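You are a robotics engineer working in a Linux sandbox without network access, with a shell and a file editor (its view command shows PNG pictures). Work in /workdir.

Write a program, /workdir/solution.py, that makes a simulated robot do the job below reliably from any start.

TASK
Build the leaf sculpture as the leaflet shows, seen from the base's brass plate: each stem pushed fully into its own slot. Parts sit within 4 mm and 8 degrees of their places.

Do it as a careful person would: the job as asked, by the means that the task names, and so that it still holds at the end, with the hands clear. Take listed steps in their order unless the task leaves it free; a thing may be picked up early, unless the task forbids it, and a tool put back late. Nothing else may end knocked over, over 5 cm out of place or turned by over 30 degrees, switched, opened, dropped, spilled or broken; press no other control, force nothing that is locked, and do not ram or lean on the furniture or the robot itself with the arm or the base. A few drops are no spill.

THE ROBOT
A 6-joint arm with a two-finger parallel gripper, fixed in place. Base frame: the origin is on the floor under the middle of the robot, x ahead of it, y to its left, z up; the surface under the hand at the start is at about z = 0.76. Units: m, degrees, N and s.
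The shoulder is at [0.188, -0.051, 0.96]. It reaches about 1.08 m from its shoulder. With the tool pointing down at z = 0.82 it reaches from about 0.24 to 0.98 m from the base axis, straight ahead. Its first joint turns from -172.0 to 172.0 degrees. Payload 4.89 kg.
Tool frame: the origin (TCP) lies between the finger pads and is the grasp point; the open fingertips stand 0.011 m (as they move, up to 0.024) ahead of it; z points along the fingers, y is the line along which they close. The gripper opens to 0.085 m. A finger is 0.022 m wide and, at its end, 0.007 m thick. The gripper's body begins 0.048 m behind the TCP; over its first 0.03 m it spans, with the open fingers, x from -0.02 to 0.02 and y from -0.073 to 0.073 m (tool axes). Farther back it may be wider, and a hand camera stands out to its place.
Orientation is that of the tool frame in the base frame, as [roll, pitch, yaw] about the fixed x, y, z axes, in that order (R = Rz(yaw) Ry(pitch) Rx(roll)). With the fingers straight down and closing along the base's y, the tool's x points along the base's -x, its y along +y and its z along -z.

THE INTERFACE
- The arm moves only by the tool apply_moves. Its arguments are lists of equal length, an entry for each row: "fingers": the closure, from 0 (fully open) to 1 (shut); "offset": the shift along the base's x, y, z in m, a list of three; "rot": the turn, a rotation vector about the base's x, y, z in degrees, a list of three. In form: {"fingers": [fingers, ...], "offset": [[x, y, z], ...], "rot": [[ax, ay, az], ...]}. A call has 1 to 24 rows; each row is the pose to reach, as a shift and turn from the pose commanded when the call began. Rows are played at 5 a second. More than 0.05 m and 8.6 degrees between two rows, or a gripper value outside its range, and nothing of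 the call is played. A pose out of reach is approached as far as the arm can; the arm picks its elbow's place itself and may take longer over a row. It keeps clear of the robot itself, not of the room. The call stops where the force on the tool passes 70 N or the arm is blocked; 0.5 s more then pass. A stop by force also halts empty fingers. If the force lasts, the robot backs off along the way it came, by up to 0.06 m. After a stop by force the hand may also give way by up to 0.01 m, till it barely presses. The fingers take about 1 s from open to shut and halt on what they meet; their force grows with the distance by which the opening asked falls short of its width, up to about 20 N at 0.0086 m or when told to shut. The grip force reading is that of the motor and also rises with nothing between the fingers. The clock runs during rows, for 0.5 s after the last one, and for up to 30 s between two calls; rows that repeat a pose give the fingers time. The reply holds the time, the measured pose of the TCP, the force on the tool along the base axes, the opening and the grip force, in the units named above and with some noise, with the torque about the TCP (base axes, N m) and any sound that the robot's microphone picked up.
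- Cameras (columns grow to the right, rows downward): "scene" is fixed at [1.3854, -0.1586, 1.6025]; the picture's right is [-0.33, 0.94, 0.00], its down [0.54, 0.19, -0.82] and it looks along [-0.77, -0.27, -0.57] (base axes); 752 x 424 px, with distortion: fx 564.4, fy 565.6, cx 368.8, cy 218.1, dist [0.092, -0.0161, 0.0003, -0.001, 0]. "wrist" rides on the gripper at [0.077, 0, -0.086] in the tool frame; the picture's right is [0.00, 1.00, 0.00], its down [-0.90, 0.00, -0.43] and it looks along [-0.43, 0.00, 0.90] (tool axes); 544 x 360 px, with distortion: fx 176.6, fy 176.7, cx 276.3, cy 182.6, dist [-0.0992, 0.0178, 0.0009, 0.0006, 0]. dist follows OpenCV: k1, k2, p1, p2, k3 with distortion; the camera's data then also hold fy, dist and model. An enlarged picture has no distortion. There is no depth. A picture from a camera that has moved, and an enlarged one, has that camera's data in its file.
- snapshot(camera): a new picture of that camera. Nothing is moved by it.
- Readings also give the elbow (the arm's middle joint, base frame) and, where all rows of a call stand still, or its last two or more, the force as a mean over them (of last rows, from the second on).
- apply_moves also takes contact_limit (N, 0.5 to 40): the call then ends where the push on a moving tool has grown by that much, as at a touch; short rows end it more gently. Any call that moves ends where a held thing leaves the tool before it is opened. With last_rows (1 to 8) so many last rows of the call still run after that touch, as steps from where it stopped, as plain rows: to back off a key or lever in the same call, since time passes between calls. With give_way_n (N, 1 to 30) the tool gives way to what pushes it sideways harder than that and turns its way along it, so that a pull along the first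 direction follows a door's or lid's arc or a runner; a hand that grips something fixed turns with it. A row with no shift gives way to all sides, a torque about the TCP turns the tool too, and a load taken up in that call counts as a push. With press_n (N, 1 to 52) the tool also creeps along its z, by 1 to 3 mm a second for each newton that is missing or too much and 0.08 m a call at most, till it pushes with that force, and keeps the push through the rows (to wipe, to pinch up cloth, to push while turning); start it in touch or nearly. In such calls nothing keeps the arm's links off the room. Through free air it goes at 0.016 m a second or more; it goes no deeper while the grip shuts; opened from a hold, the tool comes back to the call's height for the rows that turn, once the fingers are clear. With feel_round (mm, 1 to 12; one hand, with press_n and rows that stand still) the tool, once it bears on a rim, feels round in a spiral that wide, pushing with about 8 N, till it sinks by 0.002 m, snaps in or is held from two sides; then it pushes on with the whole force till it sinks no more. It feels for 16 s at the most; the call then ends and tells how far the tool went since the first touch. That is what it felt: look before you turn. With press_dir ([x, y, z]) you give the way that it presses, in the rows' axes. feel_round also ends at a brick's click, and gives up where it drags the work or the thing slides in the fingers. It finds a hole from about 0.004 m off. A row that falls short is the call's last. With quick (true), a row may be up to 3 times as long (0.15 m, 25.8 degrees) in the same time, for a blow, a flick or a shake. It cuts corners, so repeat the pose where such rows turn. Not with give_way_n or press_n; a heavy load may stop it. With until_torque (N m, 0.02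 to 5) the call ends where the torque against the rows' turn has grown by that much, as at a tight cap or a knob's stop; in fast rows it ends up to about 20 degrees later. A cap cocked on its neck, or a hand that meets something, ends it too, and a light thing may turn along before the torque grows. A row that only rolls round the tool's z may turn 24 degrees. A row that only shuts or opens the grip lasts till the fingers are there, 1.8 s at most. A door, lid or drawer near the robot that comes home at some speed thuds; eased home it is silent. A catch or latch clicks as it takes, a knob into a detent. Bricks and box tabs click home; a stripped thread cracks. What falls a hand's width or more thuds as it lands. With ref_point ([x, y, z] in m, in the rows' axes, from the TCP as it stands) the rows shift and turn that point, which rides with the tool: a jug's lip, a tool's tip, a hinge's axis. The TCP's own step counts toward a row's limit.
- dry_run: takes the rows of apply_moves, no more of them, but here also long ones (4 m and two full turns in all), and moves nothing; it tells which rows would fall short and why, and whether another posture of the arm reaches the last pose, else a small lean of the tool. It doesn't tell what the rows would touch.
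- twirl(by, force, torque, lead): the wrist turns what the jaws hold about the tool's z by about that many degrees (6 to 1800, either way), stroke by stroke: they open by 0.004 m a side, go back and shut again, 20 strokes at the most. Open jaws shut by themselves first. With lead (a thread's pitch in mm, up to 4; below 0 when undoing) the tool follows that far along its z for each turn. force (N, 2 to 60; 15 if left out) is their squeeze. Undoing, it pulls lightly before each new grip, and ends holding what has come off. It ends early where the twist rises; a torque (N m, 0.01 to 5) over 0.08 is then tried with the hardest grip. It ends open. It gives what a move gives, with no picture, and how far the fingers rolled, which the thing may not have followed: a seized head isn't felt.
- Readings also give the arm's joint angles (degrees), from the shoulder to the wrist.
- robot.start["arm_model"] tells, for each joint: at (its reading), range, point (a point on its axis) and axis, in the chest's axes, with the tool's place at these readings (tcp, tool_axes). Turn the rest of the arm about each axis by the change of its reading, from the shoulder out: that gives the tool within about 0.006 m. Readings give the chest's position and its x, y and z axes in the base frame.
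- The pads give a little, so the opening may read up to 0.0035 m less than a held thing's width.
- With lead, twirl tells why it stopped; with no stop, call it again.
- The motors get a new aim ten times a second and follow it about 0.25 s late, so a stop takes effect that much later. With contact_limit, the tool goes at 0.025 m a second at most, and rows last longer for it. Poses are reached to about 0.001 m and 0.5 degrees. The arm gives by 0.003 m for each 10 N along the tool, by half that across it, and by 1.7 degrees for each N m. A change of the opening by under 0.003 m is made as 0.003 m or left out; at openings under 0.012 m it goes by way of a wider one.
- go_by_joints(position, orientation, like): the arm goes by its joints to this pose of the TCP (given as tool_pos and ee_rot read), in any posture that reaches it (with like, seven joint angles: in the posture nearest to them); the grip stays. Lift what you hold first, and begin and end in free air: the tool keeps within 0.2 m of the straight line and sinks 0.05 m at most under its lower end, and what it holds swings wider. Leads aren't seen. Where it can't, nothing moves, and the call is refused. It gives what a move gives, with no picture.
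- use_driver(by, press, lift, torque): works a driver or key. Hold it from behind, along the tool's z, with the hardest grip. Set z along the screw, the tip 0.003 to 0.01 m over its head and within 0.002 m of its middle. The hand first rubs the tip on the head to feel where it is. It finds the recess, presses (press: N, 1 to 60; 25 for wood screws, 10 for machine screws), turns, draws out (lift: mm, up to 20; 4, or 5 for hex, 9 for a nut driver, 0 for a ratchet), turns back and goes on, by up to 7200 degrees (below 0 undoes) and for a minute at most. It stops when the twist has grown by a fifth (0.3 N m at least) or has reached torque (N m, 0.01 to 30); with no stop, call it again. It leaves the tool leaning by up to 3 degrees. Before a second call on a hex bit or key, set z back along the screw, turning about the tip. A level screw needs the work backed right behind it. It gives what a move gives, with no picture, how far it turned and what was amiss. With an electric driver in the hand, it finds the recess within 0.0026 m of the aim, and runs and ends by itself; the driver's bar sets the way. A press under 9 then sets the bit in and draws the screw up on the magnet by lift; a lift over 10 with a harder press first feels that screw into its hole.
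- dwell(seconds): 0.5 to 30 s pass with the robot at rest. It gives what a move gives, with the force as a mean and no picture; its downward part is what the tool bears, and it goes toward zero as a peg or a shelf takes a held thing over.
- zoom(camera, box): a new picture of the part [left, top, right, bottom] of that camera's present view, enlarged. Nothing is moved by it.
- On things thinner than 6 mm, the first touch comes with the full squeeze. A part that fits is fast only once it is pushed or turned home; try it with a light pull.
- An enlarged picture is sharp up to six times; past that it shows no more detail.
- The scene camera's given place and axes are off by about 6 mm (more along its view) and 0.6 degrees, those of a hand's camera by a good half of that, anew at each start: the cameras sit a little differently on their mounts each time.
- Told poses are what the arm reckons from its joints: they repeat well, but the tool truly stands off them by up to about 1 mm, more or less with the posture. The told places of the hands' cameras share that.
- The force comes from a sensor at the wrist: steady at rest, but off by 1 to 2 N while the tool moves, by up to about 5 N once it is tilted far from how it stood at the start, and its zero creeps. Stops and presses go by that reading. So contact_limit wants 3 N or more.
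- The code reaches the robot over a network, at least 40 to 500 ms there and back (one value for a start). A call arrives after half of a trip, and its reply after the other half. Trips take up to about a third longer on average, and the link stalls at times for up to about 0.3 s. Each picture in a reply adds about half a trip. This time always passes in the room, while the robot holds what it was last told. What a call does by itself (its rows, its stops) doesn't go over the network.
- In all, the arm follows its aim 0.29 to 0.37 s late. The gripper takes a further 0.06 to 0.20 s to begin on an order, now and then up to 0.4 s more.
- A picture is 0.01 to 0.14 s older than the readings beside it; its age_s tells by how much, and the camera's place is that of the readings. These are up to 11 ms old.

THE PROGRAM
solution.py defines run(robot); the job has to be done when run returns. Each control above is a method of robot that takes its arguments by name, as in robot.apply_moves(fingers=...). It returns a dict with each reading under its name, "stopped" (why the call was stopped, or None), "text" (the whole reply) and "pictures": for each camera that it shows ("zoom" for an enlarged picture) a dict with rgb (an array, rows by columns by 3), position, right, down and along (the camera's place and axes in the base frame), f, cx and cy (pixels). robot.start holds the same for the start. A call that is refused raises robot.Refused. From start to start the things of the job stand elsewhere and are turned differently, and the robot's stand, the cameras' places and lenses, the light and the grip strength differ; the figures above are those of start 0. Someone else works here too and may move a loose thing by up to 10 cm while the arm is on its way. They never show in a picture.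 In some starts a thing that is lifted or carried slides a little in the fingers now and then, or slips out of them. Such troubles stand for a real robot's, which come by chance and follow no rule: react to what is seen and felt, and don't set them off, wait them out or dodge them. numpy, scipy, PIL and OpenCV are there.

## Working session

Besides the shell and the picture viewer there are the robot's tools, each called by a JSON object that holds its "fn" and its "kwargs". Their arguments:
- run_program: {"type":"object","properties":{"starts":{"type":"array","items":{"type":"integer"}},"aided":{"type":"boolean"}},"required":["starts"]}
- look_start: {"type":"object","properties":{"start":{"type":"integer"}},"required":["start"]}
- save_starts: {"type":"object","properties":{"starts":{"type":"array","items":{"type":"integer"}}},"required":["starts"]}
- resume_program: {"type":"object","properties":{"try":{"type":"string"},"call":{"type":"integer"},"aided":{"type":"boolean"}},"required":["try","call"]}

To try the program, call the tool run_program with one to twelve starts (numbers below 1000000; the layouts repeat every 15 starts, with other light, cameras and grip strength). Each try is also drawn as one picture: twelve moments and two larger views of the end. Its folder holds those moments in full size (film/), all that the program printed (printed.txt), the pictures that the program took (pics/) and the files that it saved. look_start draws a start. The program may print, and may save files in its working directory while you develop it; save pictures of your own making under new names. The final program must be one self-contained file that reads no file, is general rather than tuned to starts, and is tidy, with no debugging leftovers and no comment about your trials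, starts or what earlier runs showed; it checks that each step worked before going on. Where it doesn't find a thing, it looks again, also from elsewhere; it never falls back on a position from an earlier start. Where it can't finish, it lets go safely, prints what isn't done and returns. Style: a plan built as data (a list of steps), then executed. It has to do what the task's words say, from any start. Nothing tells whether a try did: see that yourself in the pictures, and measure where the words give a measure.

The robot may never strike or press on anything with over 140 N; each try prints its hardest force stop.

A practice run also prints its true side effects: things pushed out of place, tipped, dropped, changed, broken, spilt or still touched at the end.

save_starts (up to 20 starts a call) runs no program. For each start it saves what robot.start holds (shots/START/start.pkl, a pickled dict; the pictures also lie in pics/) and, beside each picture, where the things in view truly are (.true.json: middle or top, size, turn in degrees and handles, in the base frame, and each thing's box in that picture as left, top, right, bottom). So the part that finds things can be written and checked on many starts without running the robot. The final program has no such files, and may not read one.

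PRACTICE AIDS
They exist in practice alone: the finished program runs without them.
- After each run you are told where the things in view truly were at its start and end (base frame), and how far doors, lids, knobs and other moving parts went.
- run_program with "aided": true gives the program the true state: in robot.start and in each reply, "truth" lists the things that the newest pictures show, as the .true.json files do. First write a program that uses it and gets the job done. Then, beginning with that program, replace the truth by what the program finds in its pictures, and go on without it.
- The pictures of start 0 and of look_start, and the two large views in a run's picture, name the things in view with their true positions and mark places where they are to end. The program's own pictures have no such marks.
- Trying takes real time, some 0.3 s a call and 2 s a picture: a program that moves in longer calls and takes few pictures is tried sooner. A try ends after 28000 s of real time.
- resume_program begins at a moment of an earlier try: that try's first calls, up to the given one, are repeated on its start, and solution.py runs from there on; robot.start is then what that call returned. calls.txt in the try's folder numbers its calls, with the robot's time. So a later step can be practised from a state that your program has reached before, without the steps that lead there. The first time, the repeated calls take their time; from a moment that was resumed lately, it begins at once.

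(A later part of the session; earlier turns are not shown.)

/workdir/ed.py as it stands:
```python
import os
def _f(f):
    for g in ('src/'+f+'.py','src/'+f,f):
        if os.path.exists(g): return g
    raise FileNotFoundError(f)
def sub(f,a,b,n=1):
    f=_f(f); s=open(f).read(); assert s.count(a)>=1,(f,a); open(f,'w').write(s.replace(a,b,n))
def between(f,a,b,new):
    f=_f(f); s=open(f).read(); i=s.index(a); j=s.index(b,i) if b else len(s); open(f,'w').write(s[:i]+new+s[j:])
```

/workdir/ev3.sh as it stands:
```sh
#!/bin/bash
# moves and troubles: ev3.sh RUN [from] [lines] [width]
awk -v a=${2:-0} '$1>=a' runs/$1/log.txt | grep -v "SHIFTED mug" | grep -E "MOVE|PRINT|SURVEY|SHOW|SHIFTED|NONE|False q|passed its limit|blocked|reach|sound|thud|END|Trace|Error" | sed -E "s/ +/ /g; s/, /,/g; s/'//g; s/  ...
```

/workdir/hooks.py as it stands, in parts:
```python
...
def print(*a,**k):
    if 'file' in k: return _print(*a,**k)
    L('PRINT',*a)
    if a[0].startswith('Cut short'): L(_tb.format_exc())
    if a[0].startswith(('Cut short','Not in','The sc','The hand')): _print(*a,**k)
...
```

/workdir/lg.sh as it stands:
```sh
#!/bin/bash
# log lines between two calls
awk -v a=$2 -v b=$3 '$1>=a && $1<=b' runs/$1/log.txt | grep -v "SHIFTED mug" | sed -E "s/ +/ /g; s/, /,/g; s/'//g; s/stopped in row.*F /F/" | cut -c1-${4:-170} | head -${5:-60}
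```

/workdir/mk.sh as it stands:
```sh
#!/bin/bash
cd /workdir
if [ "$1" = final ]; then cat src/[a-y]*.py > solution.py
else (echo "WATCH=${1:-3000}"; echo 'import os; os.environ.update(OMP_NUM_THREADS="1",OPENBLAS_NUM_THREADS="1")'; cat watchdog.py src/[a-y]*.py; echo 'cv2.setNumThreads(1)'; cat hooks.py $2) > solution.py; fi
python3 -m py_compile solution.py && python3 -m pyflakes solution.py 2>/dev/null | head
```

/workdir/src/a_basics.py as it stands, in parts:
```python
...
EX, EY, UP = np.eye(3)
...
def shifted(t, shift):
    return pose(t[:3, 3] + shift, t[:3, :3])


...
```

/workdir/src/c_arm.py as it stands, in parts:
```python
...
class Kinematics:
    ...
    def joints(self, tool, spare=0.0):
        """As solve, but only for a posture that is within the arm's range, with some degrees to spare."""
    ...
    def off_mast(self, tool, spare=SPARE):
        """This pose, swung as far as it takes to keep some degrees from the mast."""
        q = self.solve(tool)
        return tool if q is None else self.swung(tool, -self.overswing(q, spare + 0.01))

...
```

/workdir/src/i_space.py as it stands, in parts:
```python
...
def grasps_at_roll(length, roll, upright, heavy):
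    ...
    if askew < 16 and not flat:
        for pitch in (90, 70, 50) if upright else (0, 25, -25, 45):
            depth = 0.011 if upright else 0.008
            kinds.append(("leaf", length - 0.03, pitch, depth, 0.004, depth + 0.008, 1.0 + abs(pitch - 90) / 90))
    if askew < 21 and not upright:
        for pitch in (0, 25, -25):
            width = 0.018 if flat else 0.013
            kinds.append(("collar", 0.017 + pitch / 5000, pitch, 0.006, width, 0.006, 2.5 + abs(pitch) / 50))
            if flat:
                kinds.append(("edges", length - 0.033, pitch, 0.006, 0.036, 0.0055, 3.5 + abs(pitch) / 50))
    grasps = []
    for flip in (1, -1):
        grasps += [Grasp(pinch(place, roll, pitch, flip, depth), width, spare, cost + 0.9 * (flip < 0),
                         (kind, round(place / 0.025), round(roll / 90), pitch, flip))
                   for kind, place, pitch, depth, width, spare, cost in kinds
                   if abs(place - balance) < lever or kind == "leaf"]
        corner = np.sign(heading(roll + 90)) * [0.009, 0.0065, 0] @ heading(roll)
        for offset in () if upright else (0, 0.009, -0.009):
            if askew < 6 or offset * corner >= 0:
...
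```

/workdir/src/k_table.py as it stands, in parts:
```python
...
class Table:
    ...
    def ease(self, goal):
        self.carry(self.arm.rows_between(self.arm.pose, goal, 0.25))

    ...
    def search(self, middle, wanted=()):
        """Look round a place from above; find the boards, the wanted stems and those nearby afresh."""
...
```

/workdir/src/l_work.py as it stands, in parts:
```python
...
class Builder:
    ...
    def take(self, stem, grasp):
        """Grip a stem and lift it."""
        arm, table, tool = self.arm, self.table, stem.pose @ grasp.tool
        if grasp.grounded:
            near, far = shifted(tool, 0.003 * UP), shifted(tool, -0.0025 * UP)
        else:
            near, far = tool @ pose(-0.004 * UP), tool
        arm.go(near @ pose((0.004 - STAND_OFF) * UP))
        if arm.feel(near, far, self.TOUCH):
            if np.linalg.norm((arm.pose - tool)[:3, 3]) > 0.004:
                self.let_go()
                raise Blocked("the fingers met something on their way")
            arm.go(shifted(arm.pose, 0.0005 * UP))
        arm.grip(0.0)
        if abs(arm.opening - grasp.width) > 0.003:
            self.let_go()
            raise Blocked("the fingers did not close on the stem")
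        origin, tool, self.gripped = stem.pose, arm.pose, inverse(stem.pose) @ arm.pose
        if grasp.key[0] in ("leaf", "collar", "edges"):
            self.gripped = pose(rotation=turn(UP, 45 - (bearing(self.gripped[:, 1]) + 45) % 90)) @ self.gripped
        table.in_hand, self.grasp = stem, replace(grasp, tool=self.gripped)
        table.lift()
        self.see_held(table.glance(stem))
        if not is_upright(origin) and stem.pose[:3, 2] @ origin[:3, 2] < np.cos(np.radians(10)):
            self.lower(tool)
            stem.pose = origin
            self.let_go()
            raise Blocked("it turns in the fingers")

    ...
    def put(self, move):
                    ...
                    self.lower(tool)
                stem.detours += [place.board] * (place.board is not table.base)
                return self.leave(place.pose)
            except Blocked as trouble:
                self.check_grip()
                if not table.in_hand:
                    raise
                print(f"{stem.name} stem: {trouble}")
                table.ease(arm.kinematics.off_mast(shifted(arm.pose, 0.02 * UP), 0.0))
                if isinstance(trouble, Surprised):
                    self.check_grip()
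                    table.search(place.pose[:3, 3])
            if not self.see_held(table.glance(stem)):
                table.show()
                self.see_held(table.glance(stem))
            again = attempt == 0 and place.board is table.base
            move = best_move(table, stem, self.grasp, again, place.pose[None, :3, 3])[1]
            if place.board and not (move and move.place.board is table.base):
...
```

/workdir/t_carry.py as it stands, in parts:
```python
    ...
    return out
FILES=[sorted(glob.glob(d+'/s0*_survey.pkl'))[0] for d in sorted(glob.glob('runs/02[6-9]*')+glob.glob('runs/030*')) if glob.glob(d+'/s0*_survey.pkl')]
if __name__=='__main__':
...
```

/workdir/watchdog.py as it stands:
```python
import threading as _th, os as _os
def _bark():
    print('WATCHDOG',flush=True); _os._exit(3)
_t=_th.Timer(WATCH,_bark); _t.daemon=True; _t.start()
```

```bash
cd /workdir; cat > e2.py <<'EOF'
from ed import *
sub('l_work','''                table.ease(arm.kinematics.off_mast(shifted(arm.pose, 0.02 * UP), 0.0))
''','''                higher = arm.kinematics.off_mast(shifted(arm.pose, 0.02 * UP), 0.0)
                if arm.kinematics.joints(higher) is not None:
                    table.ease(higher)
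''')
EOF
python3 e2.py; ./mk.sh 6000; rm -rf src_bak_1915; cp -r src src_bak_1915
```

```text
(no output)
```

{"fn": "run_program", "kwargs": {"starts": [138,142,153,145], "aided": true}}

```text
start 138: the program ran to its end; ended at 983 s after 633 calls; force stops 0; side effects: none; picture: runs/035_start138/film.png
truly, at the start (base frame, m): sculpture base middle [0.397, 0.174, 0.776], turned -59.0 degrees; short gold leaf stem middle [0.382, 0.65, 0.818], turned -93.0 degrees; short green leaf stem middle [0.313, 0.789, 0.765], turned -169.0 degrees; short black leaf stem middle [0.502, 0.478, 0.765], turned -13.0 degrees; medium gold leaf stem middle [0.382, 0.585, 0.84], turned -90.0 degrees; medium green leaf stem middle [0.488, 0.768, 0.765], turned 137.0 degrees; medium black leaf stem middle [0.427, 0.4, 0.765], turned 38.0 degrees; tall gold leaf stem middle [0.295, 0.469, 0.765], turned 77.0 degrees; tall green leaf stem middle [0.573, 0.634, 0.765], turned 114.0 degrees; tall black leaf stem middle [0.253, 0.583, 0.765], turned 173.0 degrees; sculpture leaflet middle [0.645, 0.307, 0.893], turned -90.0 degrees; leaf packing block middle [0.382, 0.585, 0.772], turned -90.0 degrees; television remote middle [0.621, 0.581, 0.772], turned 179.0 degrees
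truly, at the end (base frame, m): sculpture base middle [0.397, 0.174, 0.776], turned -59.0 degrees; short gold leaf stem middle [0.304, 0.305, 0.826], turned 122.0 degrees; short green leaf stem middle [0.469, 0.077, 0.826], turned 122.0 degrees; short black leaf stem middle [0.387, 0.167, 0.826], turned -58.0 degrees; medium gold leaf stem middle [0.428, 0.099, 0.848], turned 120.0 degrees; medium green leaf stem middle [0.346, 0.236, 0.848], turned -59.0 degrees; medium black leaf stem middle [0.47, 0.03, 0.848], turned -60.0 degrees; tall gold leaf stem middle [0.387, 0.214, 0.871], turned -59.0 degrees; tall green leaf stem middle [0.428, 0.146, 0.871], turned 121.0 degrees; tall black leaf stem middle [0.345, 0.283, 0.871], turned 120.0 degrees; sculpture leaflet middle [0.645, 0.307, 0.893], turned -90.0 degrees; teaspoon middle [0.59, -0.14, 0.767], turned 170.0 degrees
truly, parts that move: remote power key slides from 0 (shut) to 2 (open) mm: -0 at the start, -0 to -0 on the way, -0 at the end; remote louder key slides from 0 (shut) to 2 (open) mm: -0 at the start, -0 to -0 on the way, -0 at the end; remote quieter key slides from 0 (shut) to 2 (open) mm: -0 at the start, -0 to -0 on the way, -0 at the end; remote channel key slides from 0 (shut) to 2 (open) mm: -0 at the start, -0 to -0 on the way, -0 at the end; spray trigger turns from 0 (shut) to 20 (open) degrees: -0 at the start, -0 to -0 on the way, -0 at the end; left table drawer slides from 0 (shut) to 330 (open) mm: 0 at the start, 0 to 0 on the way, 0 at the end; remote mute key slides from 0 (shut) to 2 (open) mm: -0 at the start, -0 to -0 on the way, -0 at the end; right table drawer slides from 0 (shut) to 330 (open) mm: 0 at the start, 0 to 0 on the way, 0 at the end
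The sculpture is built.

start 142: the program ran to its end; ended at 961 s after 595 calls; force stops 0; side effects: none; picture: runs/035_start142/film.png
truly, at the start (base frame, m): sculpture base middle [0.188, -0.515, 0.776], turned -20.0 degrees; short gold leaf stem middle [0.521, -0.409, 0.765], turned -33.0 degrees; short green leaf stem middle [0.622, -0.405, 0.765], turned -80.0 degrees; short black leaf stem middle [0.541, -0.706, 0.765], turned 12.0 degrees; medium gold leaf stem middle [0.447, -0.538, 0.765], turned 87.0 degrees; medium green leaf stem middle [0.754, -0.581, 0.765], turned 174.0 degrees; medium black leaf stem middle [0.7, -0.521, 0.84], turned -179.0 degrees; tall gold leaf stem middle [0.673, -0.739, 0.765], turned 178.0 degrees; tall green leaf stem middle [0.808, -0.565, 0.765], turned 43.0 degrees; tall black leaf stem middle [0.52, -0.623, 0.765], turned -141.0 degrees; leaf packing block middle [0.635, -0.522, 0.772], turned -179.0 degrees
truly, at the end (base frame, m): sculpture base middle [0.188, -0.515, 0.776], turned -20.0 degrees; short gold leaf stem middle [0.034, -0.472, 0.826], turned 161.0 degrees; short green leaf stem middle [0.305, -0.545, 0.826], turned 160.0 degrees; short black leaf stem middle [0.184, -0.527, 0.826], turned -19.0 degrees; medium gold leaf stem middle [0.259, -0.554, 0.848], turned -18.0 degrees; medium green leaf stem middle [0.109, -0.499, 0.848], turned -19.0 degrees; medium black leaf stem middle [0.335, -0.581, 0.848], turned -20.0 degrees; tall gold leaf stem middle [0.155, -0.49, 0.871], turned 161.0 degrees; tall green leaf stem middle [0.23, -0.518, 0.871], turned -19.0 degrees; tall black leaf stem middle [0.08, -0.463, 0.871], turned -20.0 degrees; sculpture leaflet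 middle [0.264, -0.808, 0.893], turned -179.0 degrees; teaspoon middle [-0.09, -0.74, 0.767], turned 80.0 degrees
truly, parts that move: remote power key slides from 0 (shut) to 2 (open) mm: -0 at the start, -0 to -0 on the way, -0 at the end; remote louder key slides from 0 (shut) to 2 (open) mm: -0 at the start, -0 to -0 on the way, -0 at the end; remote channel key slides from 0 (shut) to 2 (open) mm: -0 at the start, -0 to -0 on the way, -0 at the end; remote mute key slides from 0 (shut) to 2 (open) mm: -0 at the start, -0 to -0 on the way, -0 at the end; remote quieter key slides from 0 (shut) to 2 (open) mm: -0 at the start, -0 to -0 on the way, -0 at the end; spray trigger turns from 0 (shut) to 20 (open) degrees: -0 at the start, -0 to -0 on the way, -0 at the end; left table drawer slides from 0 (shut) to 330 (open) mm: 0 at the start, 0 to 0 on the way, 0 at the end; right table drawer slides from 0 (shut) to 330 (open) mm: 0 at the start, 0 to 0 on the way, 0 at the end
The sculpture is built.

start 153: the program ran to its end; ended at 981 s after 652 calls; force stops 0; side effects: none; picture: runs/035_start153/film.png
truly, at the start (base frame, m): sculpture base middle [0.397, 0.174, 0.776], turned -59.0 degrees; short gold leaf stem middle [0.382, 0.65, 0.818], turned -93.0 degrees; short green leaf stem middle [0.313, 0.789, 0.765], turned -169.0 degrees; short black leaf stem middle [0.502, 0.478, 0.765], turned -13.0 degrees; medium gold leaf stem middle [0.382, 0.585, 0.84], turned -90.0 degrees; medium green leaf stem middle [0.488, 0.768, 0.765], turned 137.0 degrees; medium black leaf stem middle [0.427, 0.4, 0.765], turned 38.0 degrees; tall gold leaf stem middle [0.295, 0.469, 0.765], turned 77.0 degrees; tall green leaf stem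 middle [0.576, 0.634, 0.765], turned 116.0 degrees; tall black leaf stem middle [0.253, 0.583, 0.765], turned 173.0 degrees; sculpture leaflet middle [0.645, 0.307, 0.893], turned -90.0 degrees
truly, at the end (base frame, m): sculpture base middle [0.397, 0.174, 0.776], turned -59.0 degrees; short gold leaf stem middle [0.304, 0.305, 0.826], turned -59.0 degrees; short green leaf stem middle [0.469, 0.077, 0.826], turned 121.0 degrees; short black leaf stem middle [0.387, 0.167, 0.826], turned -61.0 degrees; medium gold leaf stem middle [0.428, 0.099, 0.848], turned 122.0 degrees; medium green leaf stem middle [0.346, 0.236, 0.848], turned -61.0 degrees; medium black leaf stem middle [0.47, 0.03, 0.848], turned -59.0 degrees; tall gold leaf stem middle [0.387, 0.214, 0.871], turned -58.0 degrees; tall green leaf stem middle [0.428, 0.146, 0.871], turned 121.0 degrees; tall black leaf stem middle [0.346, 0.283, 0.871], turned 121.0 degrees; sculpture leaflet middle [0.645, 0.307, 0.893], turned -90.0 degrees; teaspoon middle [0.59, -0.14, 0.767], turned 170.0 degrees
truly, parts that move: remote power key slides from 0 (shut) to 2 (open) mm: -0 at the start, -0 to -0 on the way, -0 at the end; remote louder key slides from 0 (shut) to 2 (open) mm: -0 at the start, -0 to -0 on the way, -0 at the end; remote channel key slides from 0 (shut) to 2 (open) mm: -0 at the start, -0 to -0 on the way, -0 at the end; remote quieter key slides from 0 (shut) to 2 (open) mm: -0 at the start, -0 to -0 on the way, -0 at the end; remote mute key slides from 0 (shut) to 2 (open) mm: -0 at the start, -0 to -0 on the way, -0 at the end; spray trigger turns from 0 (shut) to 20 (open) degrees: -0 at the start, -0 to -0 on the way, -0 at the end; left table drawer slides from 0 (shut) to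 330 (open) mm: 0 at the start, 0 to 0 on the way, 0 at the end; right table drawer slides from 0 (shut) to 330 (open) mm: 0 at the start, 0 to 0 on the way, 0 at the end
The sculpture is built.

start 145: the program ran to its end; ended at 1134 s after 609 calls; force stops 0; side effects: none; picture: runs/035_start145/film.png
truly, at the start (base frame, m): sculpture base middle [0.196, -0.437, 0.776], turned -27.0 degrees; short gold leaf stem middle [0.727, -0.549, 0.765], turned -50.0 degrees; short green leaf stem middle [0.782, -0.53, 0.765], turned -25.0 degrees; short black leaf stem middle [0.584, -0.588, 0.765], turned 25.0 degrees; medium gold leaf stem middle [0.515, -0.311, 0.765], turned 133.0 degrees; medium green leaf stem middle [0.57, -0.432, 0.84], turned -180.0 degrees; medium black leaf stem middle [0.753, -0.554, 0.77], turned -50.0 degrees; tall gold leaf stem middle [0.664, -0.345, 0.787], turned -119.0 degrees; tall green leaf stem middle [0.7, -0.497, 0.863], turned -180.0 degrees; tall black leaf stem middle [0.846, -0.412, 0.774], turned 177.0 degrees; leaf packing block middle [0.635, -0.432, 0.772], turned -180.0 degrees
truly, at the end (base frame, m): sculpture base middle [0.196, -0.437, 0.776], turned -27.0 degrees; short gold leaf stem middle [0.048, -0.374, 0.826], turned 152.0 degrees; short green leaf stem middle [0.308, -0.481, 0.826], turned -28.0 degrees; short black leaf stem middle [0.191, -0.448, 0.826], turned -28.0 degrees; medium gold leaf stem middle [0.262, -0.484, 0.848], turned -28.0 degrees; medium green leaf stem middle [0.119, -0.411, 0.848], turned -29.0 degrees; medium black leaf stem middle [0.333, -0.52, 0.848], turned -25.0 degrees; tall gold leaf stem middle [0.166, -0.408, 0.871], turned 152.0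 degrees; tall green leaf stem middle [0.237, -0.444, 0.871], turned 151.0 degrees; tall black leaf stem middle [0.095, -0.371, 0.871], turned -29.0 degrees; sculpture leaflet middle [0.326, -0.683, 0.893], turned -179.0 degrees; teaspoon middle [-0.09, -0.64, 0.767], turned 80.0 degrees; mug middle [-0.21, -0.65, 0.807], turned 150.0 degrees
truly, parts that move: remote power key slides from 0 (shut) to 2 (open) mm: -0 at the start, -0 to -0 on the way, -0 at the end; remote louder key slides from 0 (shut) to 2 (open) mm: -0 at the start, -0 to -0 on the way, -0 at the end; remote channel key slides from 0 (shut) to 2 (open) mm: -0 at the start, -0 to -0 on the way, -0 at the end; remote quieter key slides from 0 (shut) to 2 (open) mm: -0 at the start, -0 to -0 on the way, -0 at the end; remote mute key slides from 0 (shut) to 2 (open) mm: -0 at the start, -0 to -0 on the way, -0 at the end; spray trigger turns from 0 (shut) to 20 (open) degrees: -0 at the start, -0 to -0 on the way, -0 at the end; left table drawer slides from 0 (shut) to 330 (open) mm: 0 at the start, 0 to 0 on the way, 0 at the end; right table drawer slides from 0 (shut) to 330 (open) mm: 0 at the start, 0 to 0 on the way, 0 at the end
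The sculpture is built.
```

```bash
cd /workdir; for s in 138 142 153 145; do echo == $s; ./ev3.sh 035_start$s 0 200 110 | grep -v -E "MOVE|SHIFTED lid" | head -24; grep -c MOVE runs/035_start$s/log.txt; done; cat src/a_basics.py | sed -n 40,79p; cat src/g_map.py
```

```text
== 138
 0 0.0 SURVEY
 520 779.8 SHIFTED tall green leaf stem [15.0,14.0,0.0] yaw 114.0 114.0 since 519
 523 782.6 SHIFTED sponge [1.0,3.0,0.0] yaw None None since 516
 633 983.1 PRINT The sculpture is built.
 633 983.1 END
19
== 142
 0 0.0 SURVEY
 103 123.2 fit short gold rest False q0.40/0.40 n1 views [0.42,0.0] err[0.8,-0.2,-0.1] tilt 94/93
 125 167.7 fit short gold rest False q0.41/0.41 n1 views [0.38,0.0] err[0.6,0.2,0.6] tilt 92/93
 132 177.5 fit short gold held False q0.35/0.35 n120 views [0.25,0.0] err[0.6,0.6,-1.0] tilt 93/93
 149 209.8 SHOW
 390 605.2 SHIFTED medium green leaf stem [33.0,-1.0,0.0] yaw 174.0 171.0 since 389
 595 961.1 PRINT The sculpture is built.
 595 961.1 END
17
== 153
 0 0.0 SURVEY
 652 981.1 PRINT The sculpture is built.
 652 981.1 END
18
== 145
 0 0.0 SURVEY
 155 246.4 SHIFTED short green leaf stem [3.0,-4.0,0.0] yaw -25.0 -25.0 since 154
 159 248.5 fit medium black held False q0.32/0.70 n2 views [0.78,0.23] err[-1.0,-0.5,0.4] tilt 108/108
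 163 258.1 PRINT medium black stem: it turns in the fingers
 256 481.7 fit short gold rest False q0.40/0.40 n1 views [0.29,0.24] err[-1.0,-0.3,-0.1] tilt 93/93
 275 526.0 fit short gold rest False q0.38/0.38 n1 views [0.3,0.4] err[-1.2,0.1,-0.5] tilt 93/93
 278 533.8 SHIFTED short gold leaf stem [34.0,0.0,1.0] yaw -50.0 -50.0 since 277
 492 950.1 SHIFTED tall black leaf stem [0.0,0.0,0.0] yaw 180.0 163.0 since 491
 609 1134.0 PRINT The sculpture is built.
 609 1134.0 END
18
    z = unit(z)
    x = unit(x - np.dot(x, z) * z)
    return np.column_stack([x, np.cross(z, x), z])


def pose(position=(0, 0, 0), rotation=np.eye(3)):
    t = np.eye(4)
    t[:3, :3], t[:3, 3] = rotation, position
    return t


def inverse(t):
    return pose(-t[:3, :3].T @ t[:3, 3], t[:3, :3].T)


def apply(t, points):
    return np.asarray(points, float) @ t[:3, :3].T + t[:3, 3]


def shifted(t, shift):
    return pose(t[:3, 3] + shift, t[:3, :3])


def nudge(six):
    """The small motion with this shift and rotation vector (in radians)."""
    return pose(six[:3], cv2.Rodrigues(np.asarray(six[3:], float))[0])


def turn_between(a, b):
    return Rotation.from_matrix(b[:3, :3] @ a[:3, :3].T).as_rotvec(degrees=True)


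def is_near(a, b, shift, angle):
    return np.linalg.norm((a - b)[:3, 3]) < shift and np.linalg.norm(turn_between(a, b)) < angle


def box(x, y, z):
    return np.array(list(itertools.product(x, y, z)), float)


# ---------------------------------------------------------------------------
# The table and whatever else stands on it
# ---------------------------------------------------------------------------

class DepthMap:
    """The depths seen in two views, of which the second was taken a little farther to the right."""

    def __init__(self, one, other):
        baseline = other.pose[:3, 3] - one.pose[:3, 3]
        ahead = one.pose[:3, 2] - unit(baseline) * (unit(baseline) @ one.pose[:3, 2])
        self.view = copy.copy(one)
        self.view.told = pose(one.pose[:3, 3], axes(ahead, baseline)) @ inverse(one.camera.error)
        self.view.f, self.view.centre, self.view.size = one.f * 0.75, one.centre * 0.75, tuple(
            int(k * 0.75) for k in one.size)
        greys, seen = [], []
        for view in (one, other):
            warp = self.view.lens @ self.view.pose[:3, :3].T @ view.pose[:3, :3] @ np.linalg.inv(view.lens)
            grey = (np.sqrt(cv2.GaussianBlur(view.rgb, (0, 0), 0.7).mean(2)) * 15.9).astype(np.uint8)
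            greys.append(np.pad(cv2.warpPerspective(grey, warp, self.view.size), ((0, 0), (96, 0))))
            seen.append(cv2.erode(cv2.warpPerspective(view.clear, warp, self.view.size), np.ones((7, 7))))
        matcher = cv2.StereoSGBM_create(minDisparity=0, numDisparities=96, blockSize=7, P1=300, P2=3000,
                                        disp12MaxDiff=1, uniquenessRatio=12, speckleWindowSize=300,
                                        speckleRange=1, preFilterCap=31)
        shift = matcher.compute(*greys)[:, 96:].astype(np.float32) / 16
        rows, columns = np.indices(shift.shape)
        partner = np.clip(columns - shift.round().astype(int), 0, shift.shape[1] - 1)
        shift *= (shift > 2) * seen[0] * seen[1][rows, partner] * (partner > 0)
        shift = cv2.dilate(shift, np.ones((5, 5)))
        self.view.clear = (shift > 0).astype(np.uint8)
        self.depths = self.view.f * np.linalg.norm(baseline) / np.maximum(shift, 1e-3)

    def gaps(self, points):
        """How far behind each point the surface seen through it lies; nan where none was seen."""
        pixels, depths = self.view.project(points)
        seen = self.view.shows(pixels)
        columns, rows = pixels.round().astype(int).T * seen
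        return np.where(seen, self.depths[rows, columns] - depths, np.nan)


class Clutter:
    """Where the table is, and the heights of all on it but the stems and the boards.

    Space is free where a view shows bare wood through it or a depth map shows something behind it.
    The views cut off the tops of tall things, so these are all taken to be at least of a full height.
    """

    STEP, HEIGHT, TALL, FULL_HEIGHT = 0.004, 0.36, 0.13, 0.28

    def __init__(self, views, depth_maps, boards, stems, area):
        self.chart = chart = Chart(area, 0.0, self.STEP)
        self.table = self.find_table(depth_maps, boards)
        images = []
        for view in views:
            known = view.cover([part for stem in stems for part in stem.parts], 0.003)
            bare = cv2.medianBlur(shades(view, boards)["bare"], 5)
            images.append(np.dstack([bare, 255 - bare]) * (view.clear & (1 - known))[..., None])
        heights = np.arange(1.5, self.HEIGHT / self.STEP, dtype=np.float32) * self.STEP
        free, strange = np.moveaxis(list(layers(views, images, boards, chart, TABLE + heights)), 3, 0)
        solid = (free < 130 + strange // 6) & (strange > 400)
        cubes = np.argwhere(solid)
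        points = np.column_stack([chart.places(cubes[:, :0:-1]), TABLE + heights[cubes[:, 0]]])
        gaps = np.array([depth_map.gaps(points) for depth_map in depth_maps])
        surface = np.zeros_like(solid)
        surface[tuple(cubes.T)] = (abs(gaps) < 0.01).sum(0) > 1
        solid[tuple(cubes.T)] = (gaps > 0.015).sum(0) <= (abs(gaps) < 0.015).sum(0) // 2
        aloft = solid[heights > self.TALL].sum(0) > 3
        borne = np.cumsum(~solid, axis=0) <= 4
        solid = ndimage.binary_opening(solid & (borne | surface), np.ones((1, 3, 3)))
        labels = ndimage.label(solid)[0]
        solid &= np.isin(labels, np.unique(labels[:4, ndimage.binary_dilation(self.table, iterations=8)]))
        self.heights = (solid * (heights + self.STEP / 2)[:, None, None]).max(0)
        tall = ndimage.binary_propagation(self.heights > self.TALL, mask=aloft & (self.heights > 0.06))
        tall = cv2.morphologyEx(np.float32(self.FULL_HEIGHT) * tall, cv2.MORPH_CLOSE, np.ones((9, 9)))
        self.heights = np.maximum(self.heights, tall)
        self.heights *= ndimage.binary_dilation(self.table, iterations=15)
        self.untrimmed = self.heights

    def trim(self, cells):
        """Take so many cells round each thing for free, since the views make things look wider than they are."""
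        self.heights = cv2.erode(self.untrimmed, np.ones((2 * cells + 1,) * 2))

    @cached_property
    def edge_distances(self):
        table = np.pad(self.table, 1).astype(np.uint8)
        inside, outside = (cv2.distanceTransform(mask, cv2.DIST_L2, 3) for mask in (table, 1 - table))
        return (inside - outside) * self.STEP

    def inland(self, points):
        """How far these points lie within the table's edge."""
        return sample(self.edge_distances, self.chart.cells(points) + 1)

    def find_table(self, depth_maps, boards):
        cells = np.indices(self.chart.size[::-1]).reshape(2, -1).T[:, ::-1]
        gaps = np.array([m.gaps(np.insert(self.chart.places(cells), 2, TABLE, axis=1)) for m in depth_maps])
        level = ((gaps < 0.04).sum(0) > (gaps > 0.1).sum(0)).reshape(self.chart.size[::-1]).astype(np.uint8)
        for step, width in ((cv2.MORPH_CLOSE, 7), (cv2.MORPH_OPEN, 25)):
            level = cv2.morphologyEx(level, step, np.ones((width, width)))
        for board in boards:
            cv2.fillConvexPoly(level, cv2.convexHull(self.chart.cells(board.corners()).astype(np.int32)), 1)
        return ndimage.binary_fill_holes(level)
```

```bash
cd /workdir; ./lg.sh 034_start128 148 200 150 40 | grep -vE "^ *[0-9]+ +[0-9.]+ +(short|medium|tall)" | grep -v " reg "; python3 - <<'EOF'
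import glob,re,numpy as np
for f in sorted(glob.glob('runs/02[3-9]*/log.txt')+glob.glob('runs/03*/log.txt')):
    mv=''
    for l in open(f):
        if 'MOVE' in l: mv=l
        if 'SHIFTED' in l and not re.search('lid|mug|tulip',l):
            d=np.array(eval(re.search(r'\[.*?\]',l)[0]))
            if np.linalg.norm(d)>15 and 'press' not in mv: print(f[5:18],re.sub(' +',' ',l.strip())[:90],'|',re.sub(' +',' ',mv)[:45].replace("'",''))
EOF
```

```text
 150 167.2 fit short black rest True q0.76/0.76 n1 views [0.47,0.86] foot [0.1,0.0,-1.2] rot [-0.0,0.9,0.3] err[-1.2,1.2,-1.7] tilt 1/0
 150 167.2 MOVE short green (press,0.007,2,0,1) m 0.0008 -> lay [0.545,-0.585,0.767] cpu 4.5
 154 182.4 fit short green rest True q0.93/0.93 n1 views [0.88,0.93] foot [-0.3,-1.0,-0.3] rot [0.3,0.3,1.6] err[-0.3,0.6,0.1] tilt 93/93
 156 187.2 stop F[0.3,0.8,0.1] w 0.0
 156 187.2 feel True short of far [0.1,-0.5,5.5] low z 11.4 F [0.3,0.8,0.1]
 157 190.2 SHIFTED short green leaf stem [-48.0,12.0,0.0] yaw -180.0 -179.0 since 156
 161 193.1 fit short green rest True q0.93/0.93 n1 views [0.84,0.93] foot [0.5,0.0,-0.6] rot [0.1,-0.3,-0.6] err[-0.8,0.8,0.2] tilt 93/93
 161 193.1 MOVE short green (press,0.018,3,-15,1) m 0.004 -> lay [0.545,-0.505,0.768] cpu 1.3
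 165 203.3 fit short green rest True q0.84/0.84 n1 views [0.77,0.85] foot [-0.4,0.1,0.0] rot [0.3,0.0,0.4] err[-0.5,0.7,0.4] tilt 93/93
 167 208.4 stop F[0.1,0.6,-1.1] w 0.0
 167 208.4 feel True short of far [-0.5,0.2,4.2] low z 12.4 F [0.1,0.6,-1.1]
 168 212.4 SHIFTED short green leaf stem [0.0,65.0,3.0] yaw -179.0 -180.0 since 167
 169 213.8 SHIFTED short green leaf stem [0.0,-1.0,-3.0] yaw -180.0 -180.0 since 168
 172 215.4 fit short green rest False q0.03/0.03 n1 views [0.0,0.04] foot [0.0,0.0,0.0] rot [0.0,0.0,0.0] err[-1.1,17.0,0.4] tilt 93/93
 172 215.4 SEARCH [0.545,-0.563,0.765]
 188 234.1 base err[-0.4,1.0] yaw -179.9/-180.0 block err[0.0,0.5] yaw 180.0/180.0 cpu 4 rss 543
 188 234.1 MOVE short green (shank,1,2,-35,1) G m 0.004 -> lay [0.412,-0.512,0.768] cpu 3.1
 193 259.0 fit short green rest True q0.74/0.74 n1 views [0.71,0.67] foot [-0.1,-0.2,-0.8] rot [0.0,0.2,-1.5] err[-0.5,1.6,0.2] tilt 93/93
 195 264.2 feel False short of far [-0.1,-0.1,0.8] low z -0.5 F [-0.1,2.4,-0.5]
 196 265.8 grip 0.0 -> 0.0061 29.0
 199 267.6 fit short green held True q0.82/0.82 n2 views [0.58,0.71] foot [0.4,-0.7,0.2] rot [-0.2,-0.1,1.7] err[-0.1,0.6,1.2] tilt 93/93
 200 269.8 stop F[0.7,2.2,-2.3] w 0.0
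 200 269.8 PRINT short green stem: the stem slipped out of the fingers
026_start78/l 910 1537.0 SHIFTED medium gold leaf stem [0.0, 0.0, 40.0] yaw 120.0 120.0 since 909 |  901 1490.8 MOVE tall gold (leaf, 6, 1, 70,
026_start78/l 913 1544.7 SHIFTED medium gold leaf stem [-41.0, 55.0, 146.0] yaw 120.0 18.0 since 912 |  901 1490.8 MOVE tall gold (leaf, 6, 1, 70,
026_start78/l 914 1549.2 SHIFTED medium gold leaf stem [1.0, 59.0, -101.0] yaw 18.0 -58.0 since 913 |  901 1490.8 MOVE tall gold (leaf, 6, 1, 70,
026_start78/l 918 1556.7 SHIFTED medium gold leaf stem [-6.0, 10.0, -24.0] yaw -58.0 -61.0 since 917 |  901 1490.8 MOVE tall gold (leaf, 6, 1, 70,
026_start78/l 924 1566.7 SHIFTED medium gold leaf stem [1.0, -1.0, -19.0] yaw -60.0 -61.0 since 923 |  901 1490.8 MOVE tall gold (leaf, 6, 1, 70,
026_start78/l 928 1570.2 SHIFTED medium gold leaf stem [29.0, -80.0, -87.0] yaw -61.0 -163.0 since 927 |  901 1490.8 MOVE tall gold (leaf, 6, 1, 70,
030_start112/ 345 581.3 SHIFTED sculpture base [-20.0, -14.0, 0.0] yaw -20.0 -27.0 since 344 |  331 545.5 MOVE tall green (shank, 3, 2, -2
030_start112/ 345 581.3 SHIFTED short green leaf stem [-24.0, -27.0, 0.0] yaw 160.0 153.0 since 344 |  331 545.5 MOVE tall green (shank, 3, 2, -2
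030_start112/ 345 581.3 SHIFTED short black leaf stem [-22.0, -13.0, 0.0] yaw -21.0 -27.0 since 344 |  331 545.5 MOVE tall green (shank, 3, 2, -2
030_start112/ 345 581.3 SHIFTED medium gold leaf stem [-24.0, -21.0, 0.0] yaw -22.0 -27.0 since 344 |  331 545.5 MOVE tall green (shank, 3, 2, -2
030_start112/ 345 581.3 SHIFTED medium black leaf stem [-240.0, 70.0, 1.0] yaw -178.0 -140.0 since 344 |  331 545.5 MOVE tall green (shank, 3, 2, -2
030_start112/ 345 581.3 SHIFTED tall black leaf stem [-94.0, -59.0, 0.0] yaw -141.0 -117.0 since 344 |  331 545.5 MOVE tall green (shank, 3, 2, -2
030_start112/ 345 581.3 SHIFTED leaf packing block [-221.0, 23.0, 0.0] yaw -179.0 -140.0 since 344 |  331 545.5 MOVE tall green (shank, 3, 2, -2
030_start94/l 199 304.4 SHIFTED short gold leaf stem [4.0, 15.0, 1.0] yaw -100.0 -106.0 since 198 |  191 282.1 MOVE short gold (edges, 3, 2, -2
031_start124/ 235 437.0 SHIFTED short gold leaf stem [-3.0, -17.0, 1.0] yaw -100.0 -92.0 since 234 |  227 411.0 MOVE short gold (edges, 3, 2, -2
```

```bash
cd /workdir; cat > t_stats.py <<'EOF'
import glob,re,collections
C=collections.defaultdict(collections.Counter)
for f in sorted(glob.glob('runs/02[7-9]*/log.txt')+glob.glob('runs/03*/log.txt')+glob.glob('runs/04*/log.txt')):
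    k=None
    for l in open(f):
        if 'MOVE' in l and 'NO MOVE' not in l:
            key=eval(re.search(r'\(.*?\)',l)[0].replace('np.float64(','').replace('np.int64(',''))
            k=(key[0],key[3] if key[0] in('edges','collar') else abs(key[1]) if key[0]=='flange' else '', 'gold' if 'gold' in l else ''); k=k[:2]; C[k]['n']+=1
        elif 'PRINT' in l and k and 'stem:' in l:
            t=l.split('stem:')[1]
            t='noclose' if 'did not close' in t else 'slip' if 'slipped' in t or 'left the tool' in t else 'turns' if 'turns in' in t else 'noroom' if 'no room' in t else 'bump' if 'force' in t else 'met' if 'met some' in t else t.strip()[:25]
            C[k][t]+=1
for k in sorted(C,key=str): print(k,dict(C[k]))
EOF
python3 t_stats.py
```

```text
('collar', -25) {'n': 13, 'slip': 1}
('collar', 0) {'n': 22, "the arm can't reach there": 2, 'bump': 3, 'held so, it has no good p': 1, 'noroom': 1, 'turns': 1}
('collar', 25) {'n': 5}
('edges', -25) {'n': 2, 'noclose': 2}
('flange', 0) {'n': 38, 'slip': 6, 'bump': 1, 'noclose': 2, 'noroom': 2}
('flange', 0.009) {'n': 35, 'slip': 3, 'noclose': 3}
('leaf', '') {'n': 89, 'slip': 4, 'the hole is not where it ': 1}
('press', '') {'n': 18}
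('shank', '') {'n': 494, 'noroom': 20, 'slip': 24, 'turns': 8, "the arm can't reach there": 1, 'the hole is not where it ': 4, 'met': 1, 'noclose': 1, 'bump': 3}
```

```bash
cd /workdir; export OMP_NUM_THREADS=1 OPENBLAS_NUM_THREADS=1; grep -A8 -h "MOVE.*edges" runs/0[12]*/log.txt | grep -E "MOVE.*edges|grip 0.0 " | sed -E 's/ +/ /g' | cut -c1-90 | head -20; cp -r src src_tmp; cat > e2.py <<'EOF'
from ed import *
sub('i_space','''            if flat:
                kinds.append(("edges", length - 0.033, pitch, 0.006, 0.036, 0.0055, 3.5 + abs(pitch) / 50))
''','')
sub('l_work','("leaf", "collar", "edges")','("leaf", "collar")')
EOF
python3 e2.py; grep -n '"edges"' src/*.py; head -5 dev.py; sed -i "s#glob.glob('runs/02\[6-9\]\*')+glob.glob('runs/030\*')#glob.glob('runs/03[0-4]*')#" t_carry.py; grep -n FILES= t_carry.py; (timeout 570 python3 t_carry.py 0 > v/c0.txt 2>&1 &  timeout 570 python3 t_carry.py 1 > v/c1.txt 2>&1; wait); cut -c1-17 v/c?.txt | tr '\n' ';'; grep -hE "STUCK|TRIM|Error" v/c?.txt | cut -c1-300
```

```text
 188 268.4 MOVE short black ('edges', 3, 2, 25, -1) G m 0.0008 -> lay [0.388, -0.611, 0.76
 196 297.1 grip 0.0 -> 0.036 30.8
import glob,pickle,time,sys,os
exec(''.join(open(f).read() for f in sorted(glob.glob('/workdir/src/[a-y]*.py'))))
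def load(i):
    f=glob.glob(f'/workdir/runs/01[34]_start{i+15}/data.pkl')[0]
    d=pickle.load(open(f,'rb')); st=d['start']
25:FILES=[sorted(glob.glob(d+'/s0*_survey.pkl'))[0] for d in sorted(glob.glob('runs/03[0-4]*')) if glob.glob(d+'/s0*_survey.pkl')]
030_start108/ 19 ;030_start113/ 21 ;031_start123/ 18 ;031_start127/ 15 ;032_start121/ 18 ;032_start129/ 19 ;033_start120/ 18 ;033_start126/ 17 ;034_start128/ 22 ;030_start112/ 14 ;030_start94/s 19 ;031_start124/ 18 ;031_start131/ 16 ;032_start125/ 15 ;032_start133/ 17 ;033_start122/ 20 ;033_start133/ 16 ;034_start130/ 16 ;034_start134/ 19 ;031_start124/ 18 sgr:lay:co0 sgr:SLOT:sh45 sbl:lay:co0 sbl:SLOT:sh45 sgo:lay:fl0 sgo:SLOT:sh45 mgo:SLOT:sh45 mgr:lay:sh-20 mgr:SLOT:sh55 TRIM mbl:lay:sh-20 mbl:SLOT:le45 tgo:lay:sh0 tgo:SLOT:sh55 tbl:lay:sh-20 tbl:SLOT:sh45 tgr:hole:sh45 tgr:SLOT:le90 48s
```

```bash
cd /workdir; rm -rf src_tmp; ls src; head -12 src/a_basics.py; ./mk.sh final; head -14 solution.py; grep -n -i -E "trial[s ]|start [0-9]|earlier|debug|TODO|truth|open\(|pickle|import os|time\." solution.py | cut -c1-140; awk 'length>120' solution.py | wc -l; python3 -m pyflakes solution.py; python3 -m pycodestyle --max-line-length=120 solution.py 2>&1 | head; wc -l solution.py; grep -n "flat" src/i_space.py | head
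```

```text
a_basics.py
b_hand.py
b_view.py
c_arm.py
d_fit.py
e_boards.py
f_stems.py
g_map.py
h_eyes.py
i_space.py
j_plan.py
k_table.py
l_work.py
m_run.py
import copy
import itertools
from contextlib import suppress
from dataclasses import dataclass, replace
from functools import cached_property, lru_cache

import cv2
import numpy as np
from scipy import ndimage
from scipy.optimize import least_squares
from scipy.spatial import ConvexHull, cKDTree
from scipy.spatial.transform import Rotation
import copy
import itertools
from contextlib import suppress
from dataclasses import dataclass, replace
from functools import cached_property, lru_cache

import cv2
import numpy as np
from scipy import ndimage
from scipy.optimize import least_squares
from scipy.spatial import ConvexHull, cKDTree
from scipy.spatial.transform import Rotation

# ---------------------------------------------------------------------------
377:            trial = pose(tool[:3, 3] + sign * shift * out, turn(UP, yaw) @ tool[:3, :3])
378:            trial = self.off_mast(self.off_mast(trial @ partner) @ inverse(partner))
379:            a, b = self.joints(trial, SPARE), self.joints(trial @ partner, SPARE)
698:        trials = []
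704:            trials.append((score, pose([*chart.places(np.add(cell, 70)), self.top], rotation)))
705:        return max(trials, key=lambda trial: trial[0])[1]
826:    trials = []
828:        trials.append((agreement(block, views, 0.0008)[0], block.pose))
829:    block.pose = max(trials, key=lambda trial: trial[0])[1]
1111:                trial = self.scores(stem, tries.reshape(-1, 3, 3))[0].reshape(len(kept), -1)
1851:        arm, space, load, trials = self.arm, self.space(MARGINS[0]), self.load(), []
1860:                trials.append((abs(yaw) / 900 + tool[2, 3] / 2 - worth, tool))
1861:        for _, tool in sorted(trials, key=lambda trial: trial[0])[:5]:
2326:        """Seat these stems, and any of the earlier ones that is not in its slot; tells whether all are."""
0
python3.13: No module named pycodestyle
2409 solution.py
66:    good = np.flatnonzero(play >= max(min(play.max() - 0.0002, 0.004), 0.0012))
83:    flat = abs((roll + 90) % 180 - 90) < 45
90:    if askew < 16 and not flat:
96:            width = 0.018 if flat else 0.013
python3.13: No module named pyflakes
```

```bash
cd /workdir; sed -n 122,297p src/i_space.py
```

```text
def presses_for(stem):
    """The ways to set the shut fingertips on the leaf or the foot of a lying stem, the better first."""
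    across, presses = stem.pose[:3, 0], []
    leans = [(lean, 0) for lean in range(-45, 46, 15)] + [(0, tilt) for tilt in (-25, 25)]
    spots = [(stem.length - 0.031, aside, 0.002, 0.018, 60 * abs(aside)) for aside in (0, 0.007, -0.007)]
    spots += [(0.018, 0, 0.0065, 0.009, 1.0), (0.007, 0, 0.0035, 0.006, 2.0)]
    for place, aside, half_thickness, half_width, cost in spots:
        height = half_thickness + (half_width - half_thickness) * abs(across[2])
        top = apply(stem.pose, place * UP) + aside * across * [1, 1, 0] + height * UP
        for (lean, tilt), yaw in itertools.product(leans, range(0, 360, 30)):
            rotation = turn(UP, yaw) @ turn(EY, 180 + lean) @ turn(EX, tilt)
            corner = [-np.sign(lean) * PAD_HALF_WIDTH, np.sign(tilt) * 0.007, fingertip(0)]
            presses.append(Grasp(inverse(stem.pose) @ pose(top - rotation @ corner, rotation), 0.0, 0.0,
                                 cost + (abs(lean) + abs(tilt)) / 60, ("press", place + aside, yaw // 90, lean, 1)))
    return sorted(presses, key=lambda press: press.cost)


class Space:
    """The room that boards, clutter and some stems leave, less a margin."""

    STEP = 0.0015

    def __init__(self, kinematics, clutter, boards, stems, margin):
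        self.kinematics, self.clutter, self.boards = kinematics, clutter, boards
        self.margin, self.spare = margin, 700 * margin
        coarse = clutter.chart
        self.chart = Chart([coarse.corner, coarse.places(np.array(coarse.size) - 1)], 0.0, self.STEP)
        things = cv2.warpAffine(clutter.heights, np.eye(2, 3) * coarse.step / self.STEP, self.chart.size,
                                flags=cv2.INTER_NEAREST)
        ground = np.zeros_like(things)
        for board in boards:
            outline = cv2.convexHull(self.chart.cells(board.corners()).round().astype(np.int32))
            cv2.fillConvexPoly(ground, outline, board.size[2])
        beads = np.vstack([np.zeros((0, 5))] + [
            np.column_stack([apply(s.pose, points), radii, np.full(len(radii), is_upright(s.pose))])
            for s in stems for points, radii, _ in [stem_beads(s.length)]])
        self.beads, tops = beads[:, :3], np.zeros_like(things)
        high = (beads[:, 4] > 0) | (beads[:, 2] > TABLE + 0.05)
        self.points, self.radii = beads[high, :3], beads[high, 3]
        for heights, some in ((tops, beads[high]), (ground, beads[~high])):
            for way in [0 * UP] + [heading(a) for a in range(0, 360, 45)]:
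                rims = some[:, :3] + (some[:, 3:4] - self.STEP / 2) * way
                np.maximum.at(heights, self.index(rims), some[:, 2] + some[:, 3] - TABLE)
        self.fine = self.grown(np.maximum(ground, things + 0.003 * (things > 0)), margin)
        self.rough = np.maximum(self.grown(ground, 0.003 + margin), self.grown(things, 0.006 + 2 * margin))
        self.all = np.max([ground, things, tops], axis=0)
        self.wide, self.far = self.grown(self.all, 0.012 + 2 * margin), self.grown(self.all, 0.06)

    def grown(self, heights, margin):
        cells = int(margin / self.STEP + 0.5)
        shape = cv2.MORPH_ELLIPSE if cells < 6 else cv2.MORPH_RECT
        return cv2.dilate(heights, cv2.getStructuringElement(shape, (2 * cells + 1,) * 2))

    def index(self, points):
        cells = np.clip(self.chart.cells(points) + 0.5, 0, np.array(self.chart.size) - 1).astype(int)
        return cells[..., 1], cells[..., 0]

    def above(self, heights, points):
        """How far these points keep above a map of heights."""
        return (points[..., 2] - TABLE - heights[self.index(points)]).min(-1)

    def arm_clear(self, tool, spare=None):
        q = self.kinematics.joints(tool, self.spare if spare is None else spare)
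        if q is None:
            return False
        places = self.kinematics.chain(q)[0][2:]
        return self.above(self.far, np.linspace(places[:-1], places[1:], 5).reshape(-1, 3)) > 0.06

    def hand_clear(self, tool, opening, upwards=0.0):
        """Whether there is room for the hand at this pose, and for so far above it."""
        fingers, body = (apply(tool, points) for points in hand_points(opening))
        if self.above(self.fine, fingers) < 0 or self.above(self.rough, body) < 0.003 + self.margin:
            return False
        rises = np.arange(0, upwards + 0.001, 0.012)
        points = (self.points - rises[:, None, None] * UP).reshape(-1, 3)
        near = np.linalg.norm(points - apply(tool, -0.07 * UP), axis=1) < 0.14
        if near.any():
            fingers, body = hand_gaps(tool, opening, points[near], np.tile(self.radii, len(rises))[near])
            if fingers.min() < self.margin or body.min() < self.margin + 0.001:
                return False
        return self.arm_clear(tool)

    def workable(self, tool, grasp):
        """Whether the open hand can come and go along its axis, and the shut one from above."""
        opening = grasp.opening(self.margin)
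        return (all(self.hand_clear(tool @ pose(-k * UP), opening) for k in (0, STAND_OFF / 2, STAND_OFF))
                and self.arm_clear(shifted(tool, LIFT * UP))
                and self.hand_clear(tool, grasp.width, 0.16)
                and self.hand_clear(tool @ pose(-STAND_OFF * UP), opening, 0.16))

    def eased(self, at, grasp, most):
        """The tool's pose for a stem at this pose, raised by up to so much to clear the fingers; or None."""
        tool = at @ grasp.tool
        rise = max(0.0005 - self.above(self.fine, apply(tool, hand_points(grasp.opening(self.margin))[0])), 0)
        tool = shifted(tool, rise * UP)
        return tool if rise <= most and self.workable(tool, grasp) else None

    def fitted(self, at, grasp):
        """This grasp on a stem at this pose, made as shallow as it has to be; or None."""
        tool = self.eased(at, grasp, grasp.spare)
        if tool is None:
            return None
        return replace(grasp, tool=inverse(at) @ tool, grounded=grasp.grounded or tool[2, 3] > (at @ grasp.tool)[2, 3])

    def stem_clear(self, stem, at):
        """Whether a stem can be lowered to stand at this pose."""
        points = apply(at, stem_beads(stem.length)[0])[:, :2]
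        return not len(self.beads) or cKDTree(self.beads[:, :2]).query(points)[0].min() > 0.006

    def load_clear(self, points):
        near = len(self.points) and cKDTree(self.points).query(points)[0].min() < 0.008 + self.margin
        return not near and self.above(self.rough, points) > 0.004

    def in_sight(self, tool, opening, points, eye):
        """The share of these points that neither the robot nor anything else hides from the eye."""
        rays = (points[:, None] + np.geomspace(0.004, 0.9, 60)[:, None] * unit(eye - points)[:, None]).reshape(-1, 3)
        places = self.kinematics.chain(self.kinematics.solve(tool))[0]
        links = cKDTree(np.linspace(places[:-1], places[1:], 10).reshape(-1, 3)).query(rays)[0] - 0.09
        room = np.min([*hand_gaps(tool, opening, rays, 0.004), links, self.above(self.all, rays[:, None])], axis=0)
        return (room.reshape(len(points), -1).min(1) > 0).mean()

    def is_high(self, tool, body):
        """Whether these points in the tool's frame are well above all that is near them."""
        return self.above(self.wide, apply(tool, body)) > 0.008 + 2 * self.margin

    def shortfall(self, tool, load):
        """How much nearer to the table's edge a load is than it should be."""
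        return max(INLAND - self.clutter.inland(apply(tool, load)).min(), 0) if len(load) else 0

    def inward_steps(self, tool, body, load):
        """Steps up and in from the table's edge that are free for a load, the better first."""
        shortfall = self.shortfall(tool, load)
        if shortfall < 0.015 or not self.is_high(tool, body):
            return []
        steps = [0.036 * heading(angle) + CLIMB_STEP * UP for angle in range(0, 360, 30)]
        gains = [shortfall - self.shortfall(shifted(tool, step), load) for step in steps]
        return [steps[k] for k in np.argsort(gains)[::-1] if gains[k] > 0.014
                and all(self.is_high(shifted(tool, share * steps[k]), body) for share in (0.5, 1))]

    def climb(self, tool, opening, load):
        """Poses that lead up from this one as far as there is room and reach: straight, or with a load inwards."""
        poses, out = [tool], bearing(tool[:3, 3] - self.kinematics.origin)
        body = np.vstack([*hand_points(opening), load])
        steps = [CLIMB_STEP * UP] + [far * heading(out + angle) + CLIMB_STEP * UP
                                     for far in (0.008, 0.016, 0.03) for angle in (180, 0, 90, 270)]
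        while poses[-1][2, 3] < TABLE + 0.55:
            for step in self.inward_steps(poses[-1], body, load) + steps:
                higher = self.kinematics.off_mast(shifted(poses[-1], step), self.spare)
                plumb = not len(load) or np.linalg.norm((higher - tool)[:2, 3]) < 0.003
                if (is_near(higher, poses[-1], Arm.ROW_SHIFT, Arm.ROW_TURN) and self.hand_clear(higher, opening)
                        and (plumb or self.load_clear(apply(higher, load)))):
                    poses.append(higher)
                    break
            else:
                break
        return poses

    def route(self, arm, a, b, opening, load):
        """The poses up from a and across, and those down to b, with these points in the hand; or None."""
        body = np.vstack([*hand_points(opening), load])
        climbs = [self.climb(end, opening, load) for end in (a, b)]
        heights = np.arange(max(a[2, 3], b[2, 3]), max(climb[-1][2, 3] for climb in climbs) + 0.01, CLIMB_STEP)
        inland = max(end[2, 3] + 0.55 * self.shortfall(end, load) for end in (a, b))
        for z in sorted(heights, key=lambda height: height < inland - CLIMB_STEP / 2):
            up, down = ([step for step in climb if step[2, 3] < z + CLIMB_STEP / 2] for climb in climbs)
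            if self.is_high(up[-1], body) and self.is_high(down[-1], body):
                for rows in arm.ways(up[-1], down[-1]):
                    if (all(self.is_high(row, body) for row in rows)
                            and all(self.arm_clear(row, 0.0) for row in rows[1:-1])):
                        return up[1:] + up[-1:] + rows[1::2] + down[-1:], down[-2::-1]
        return None
```

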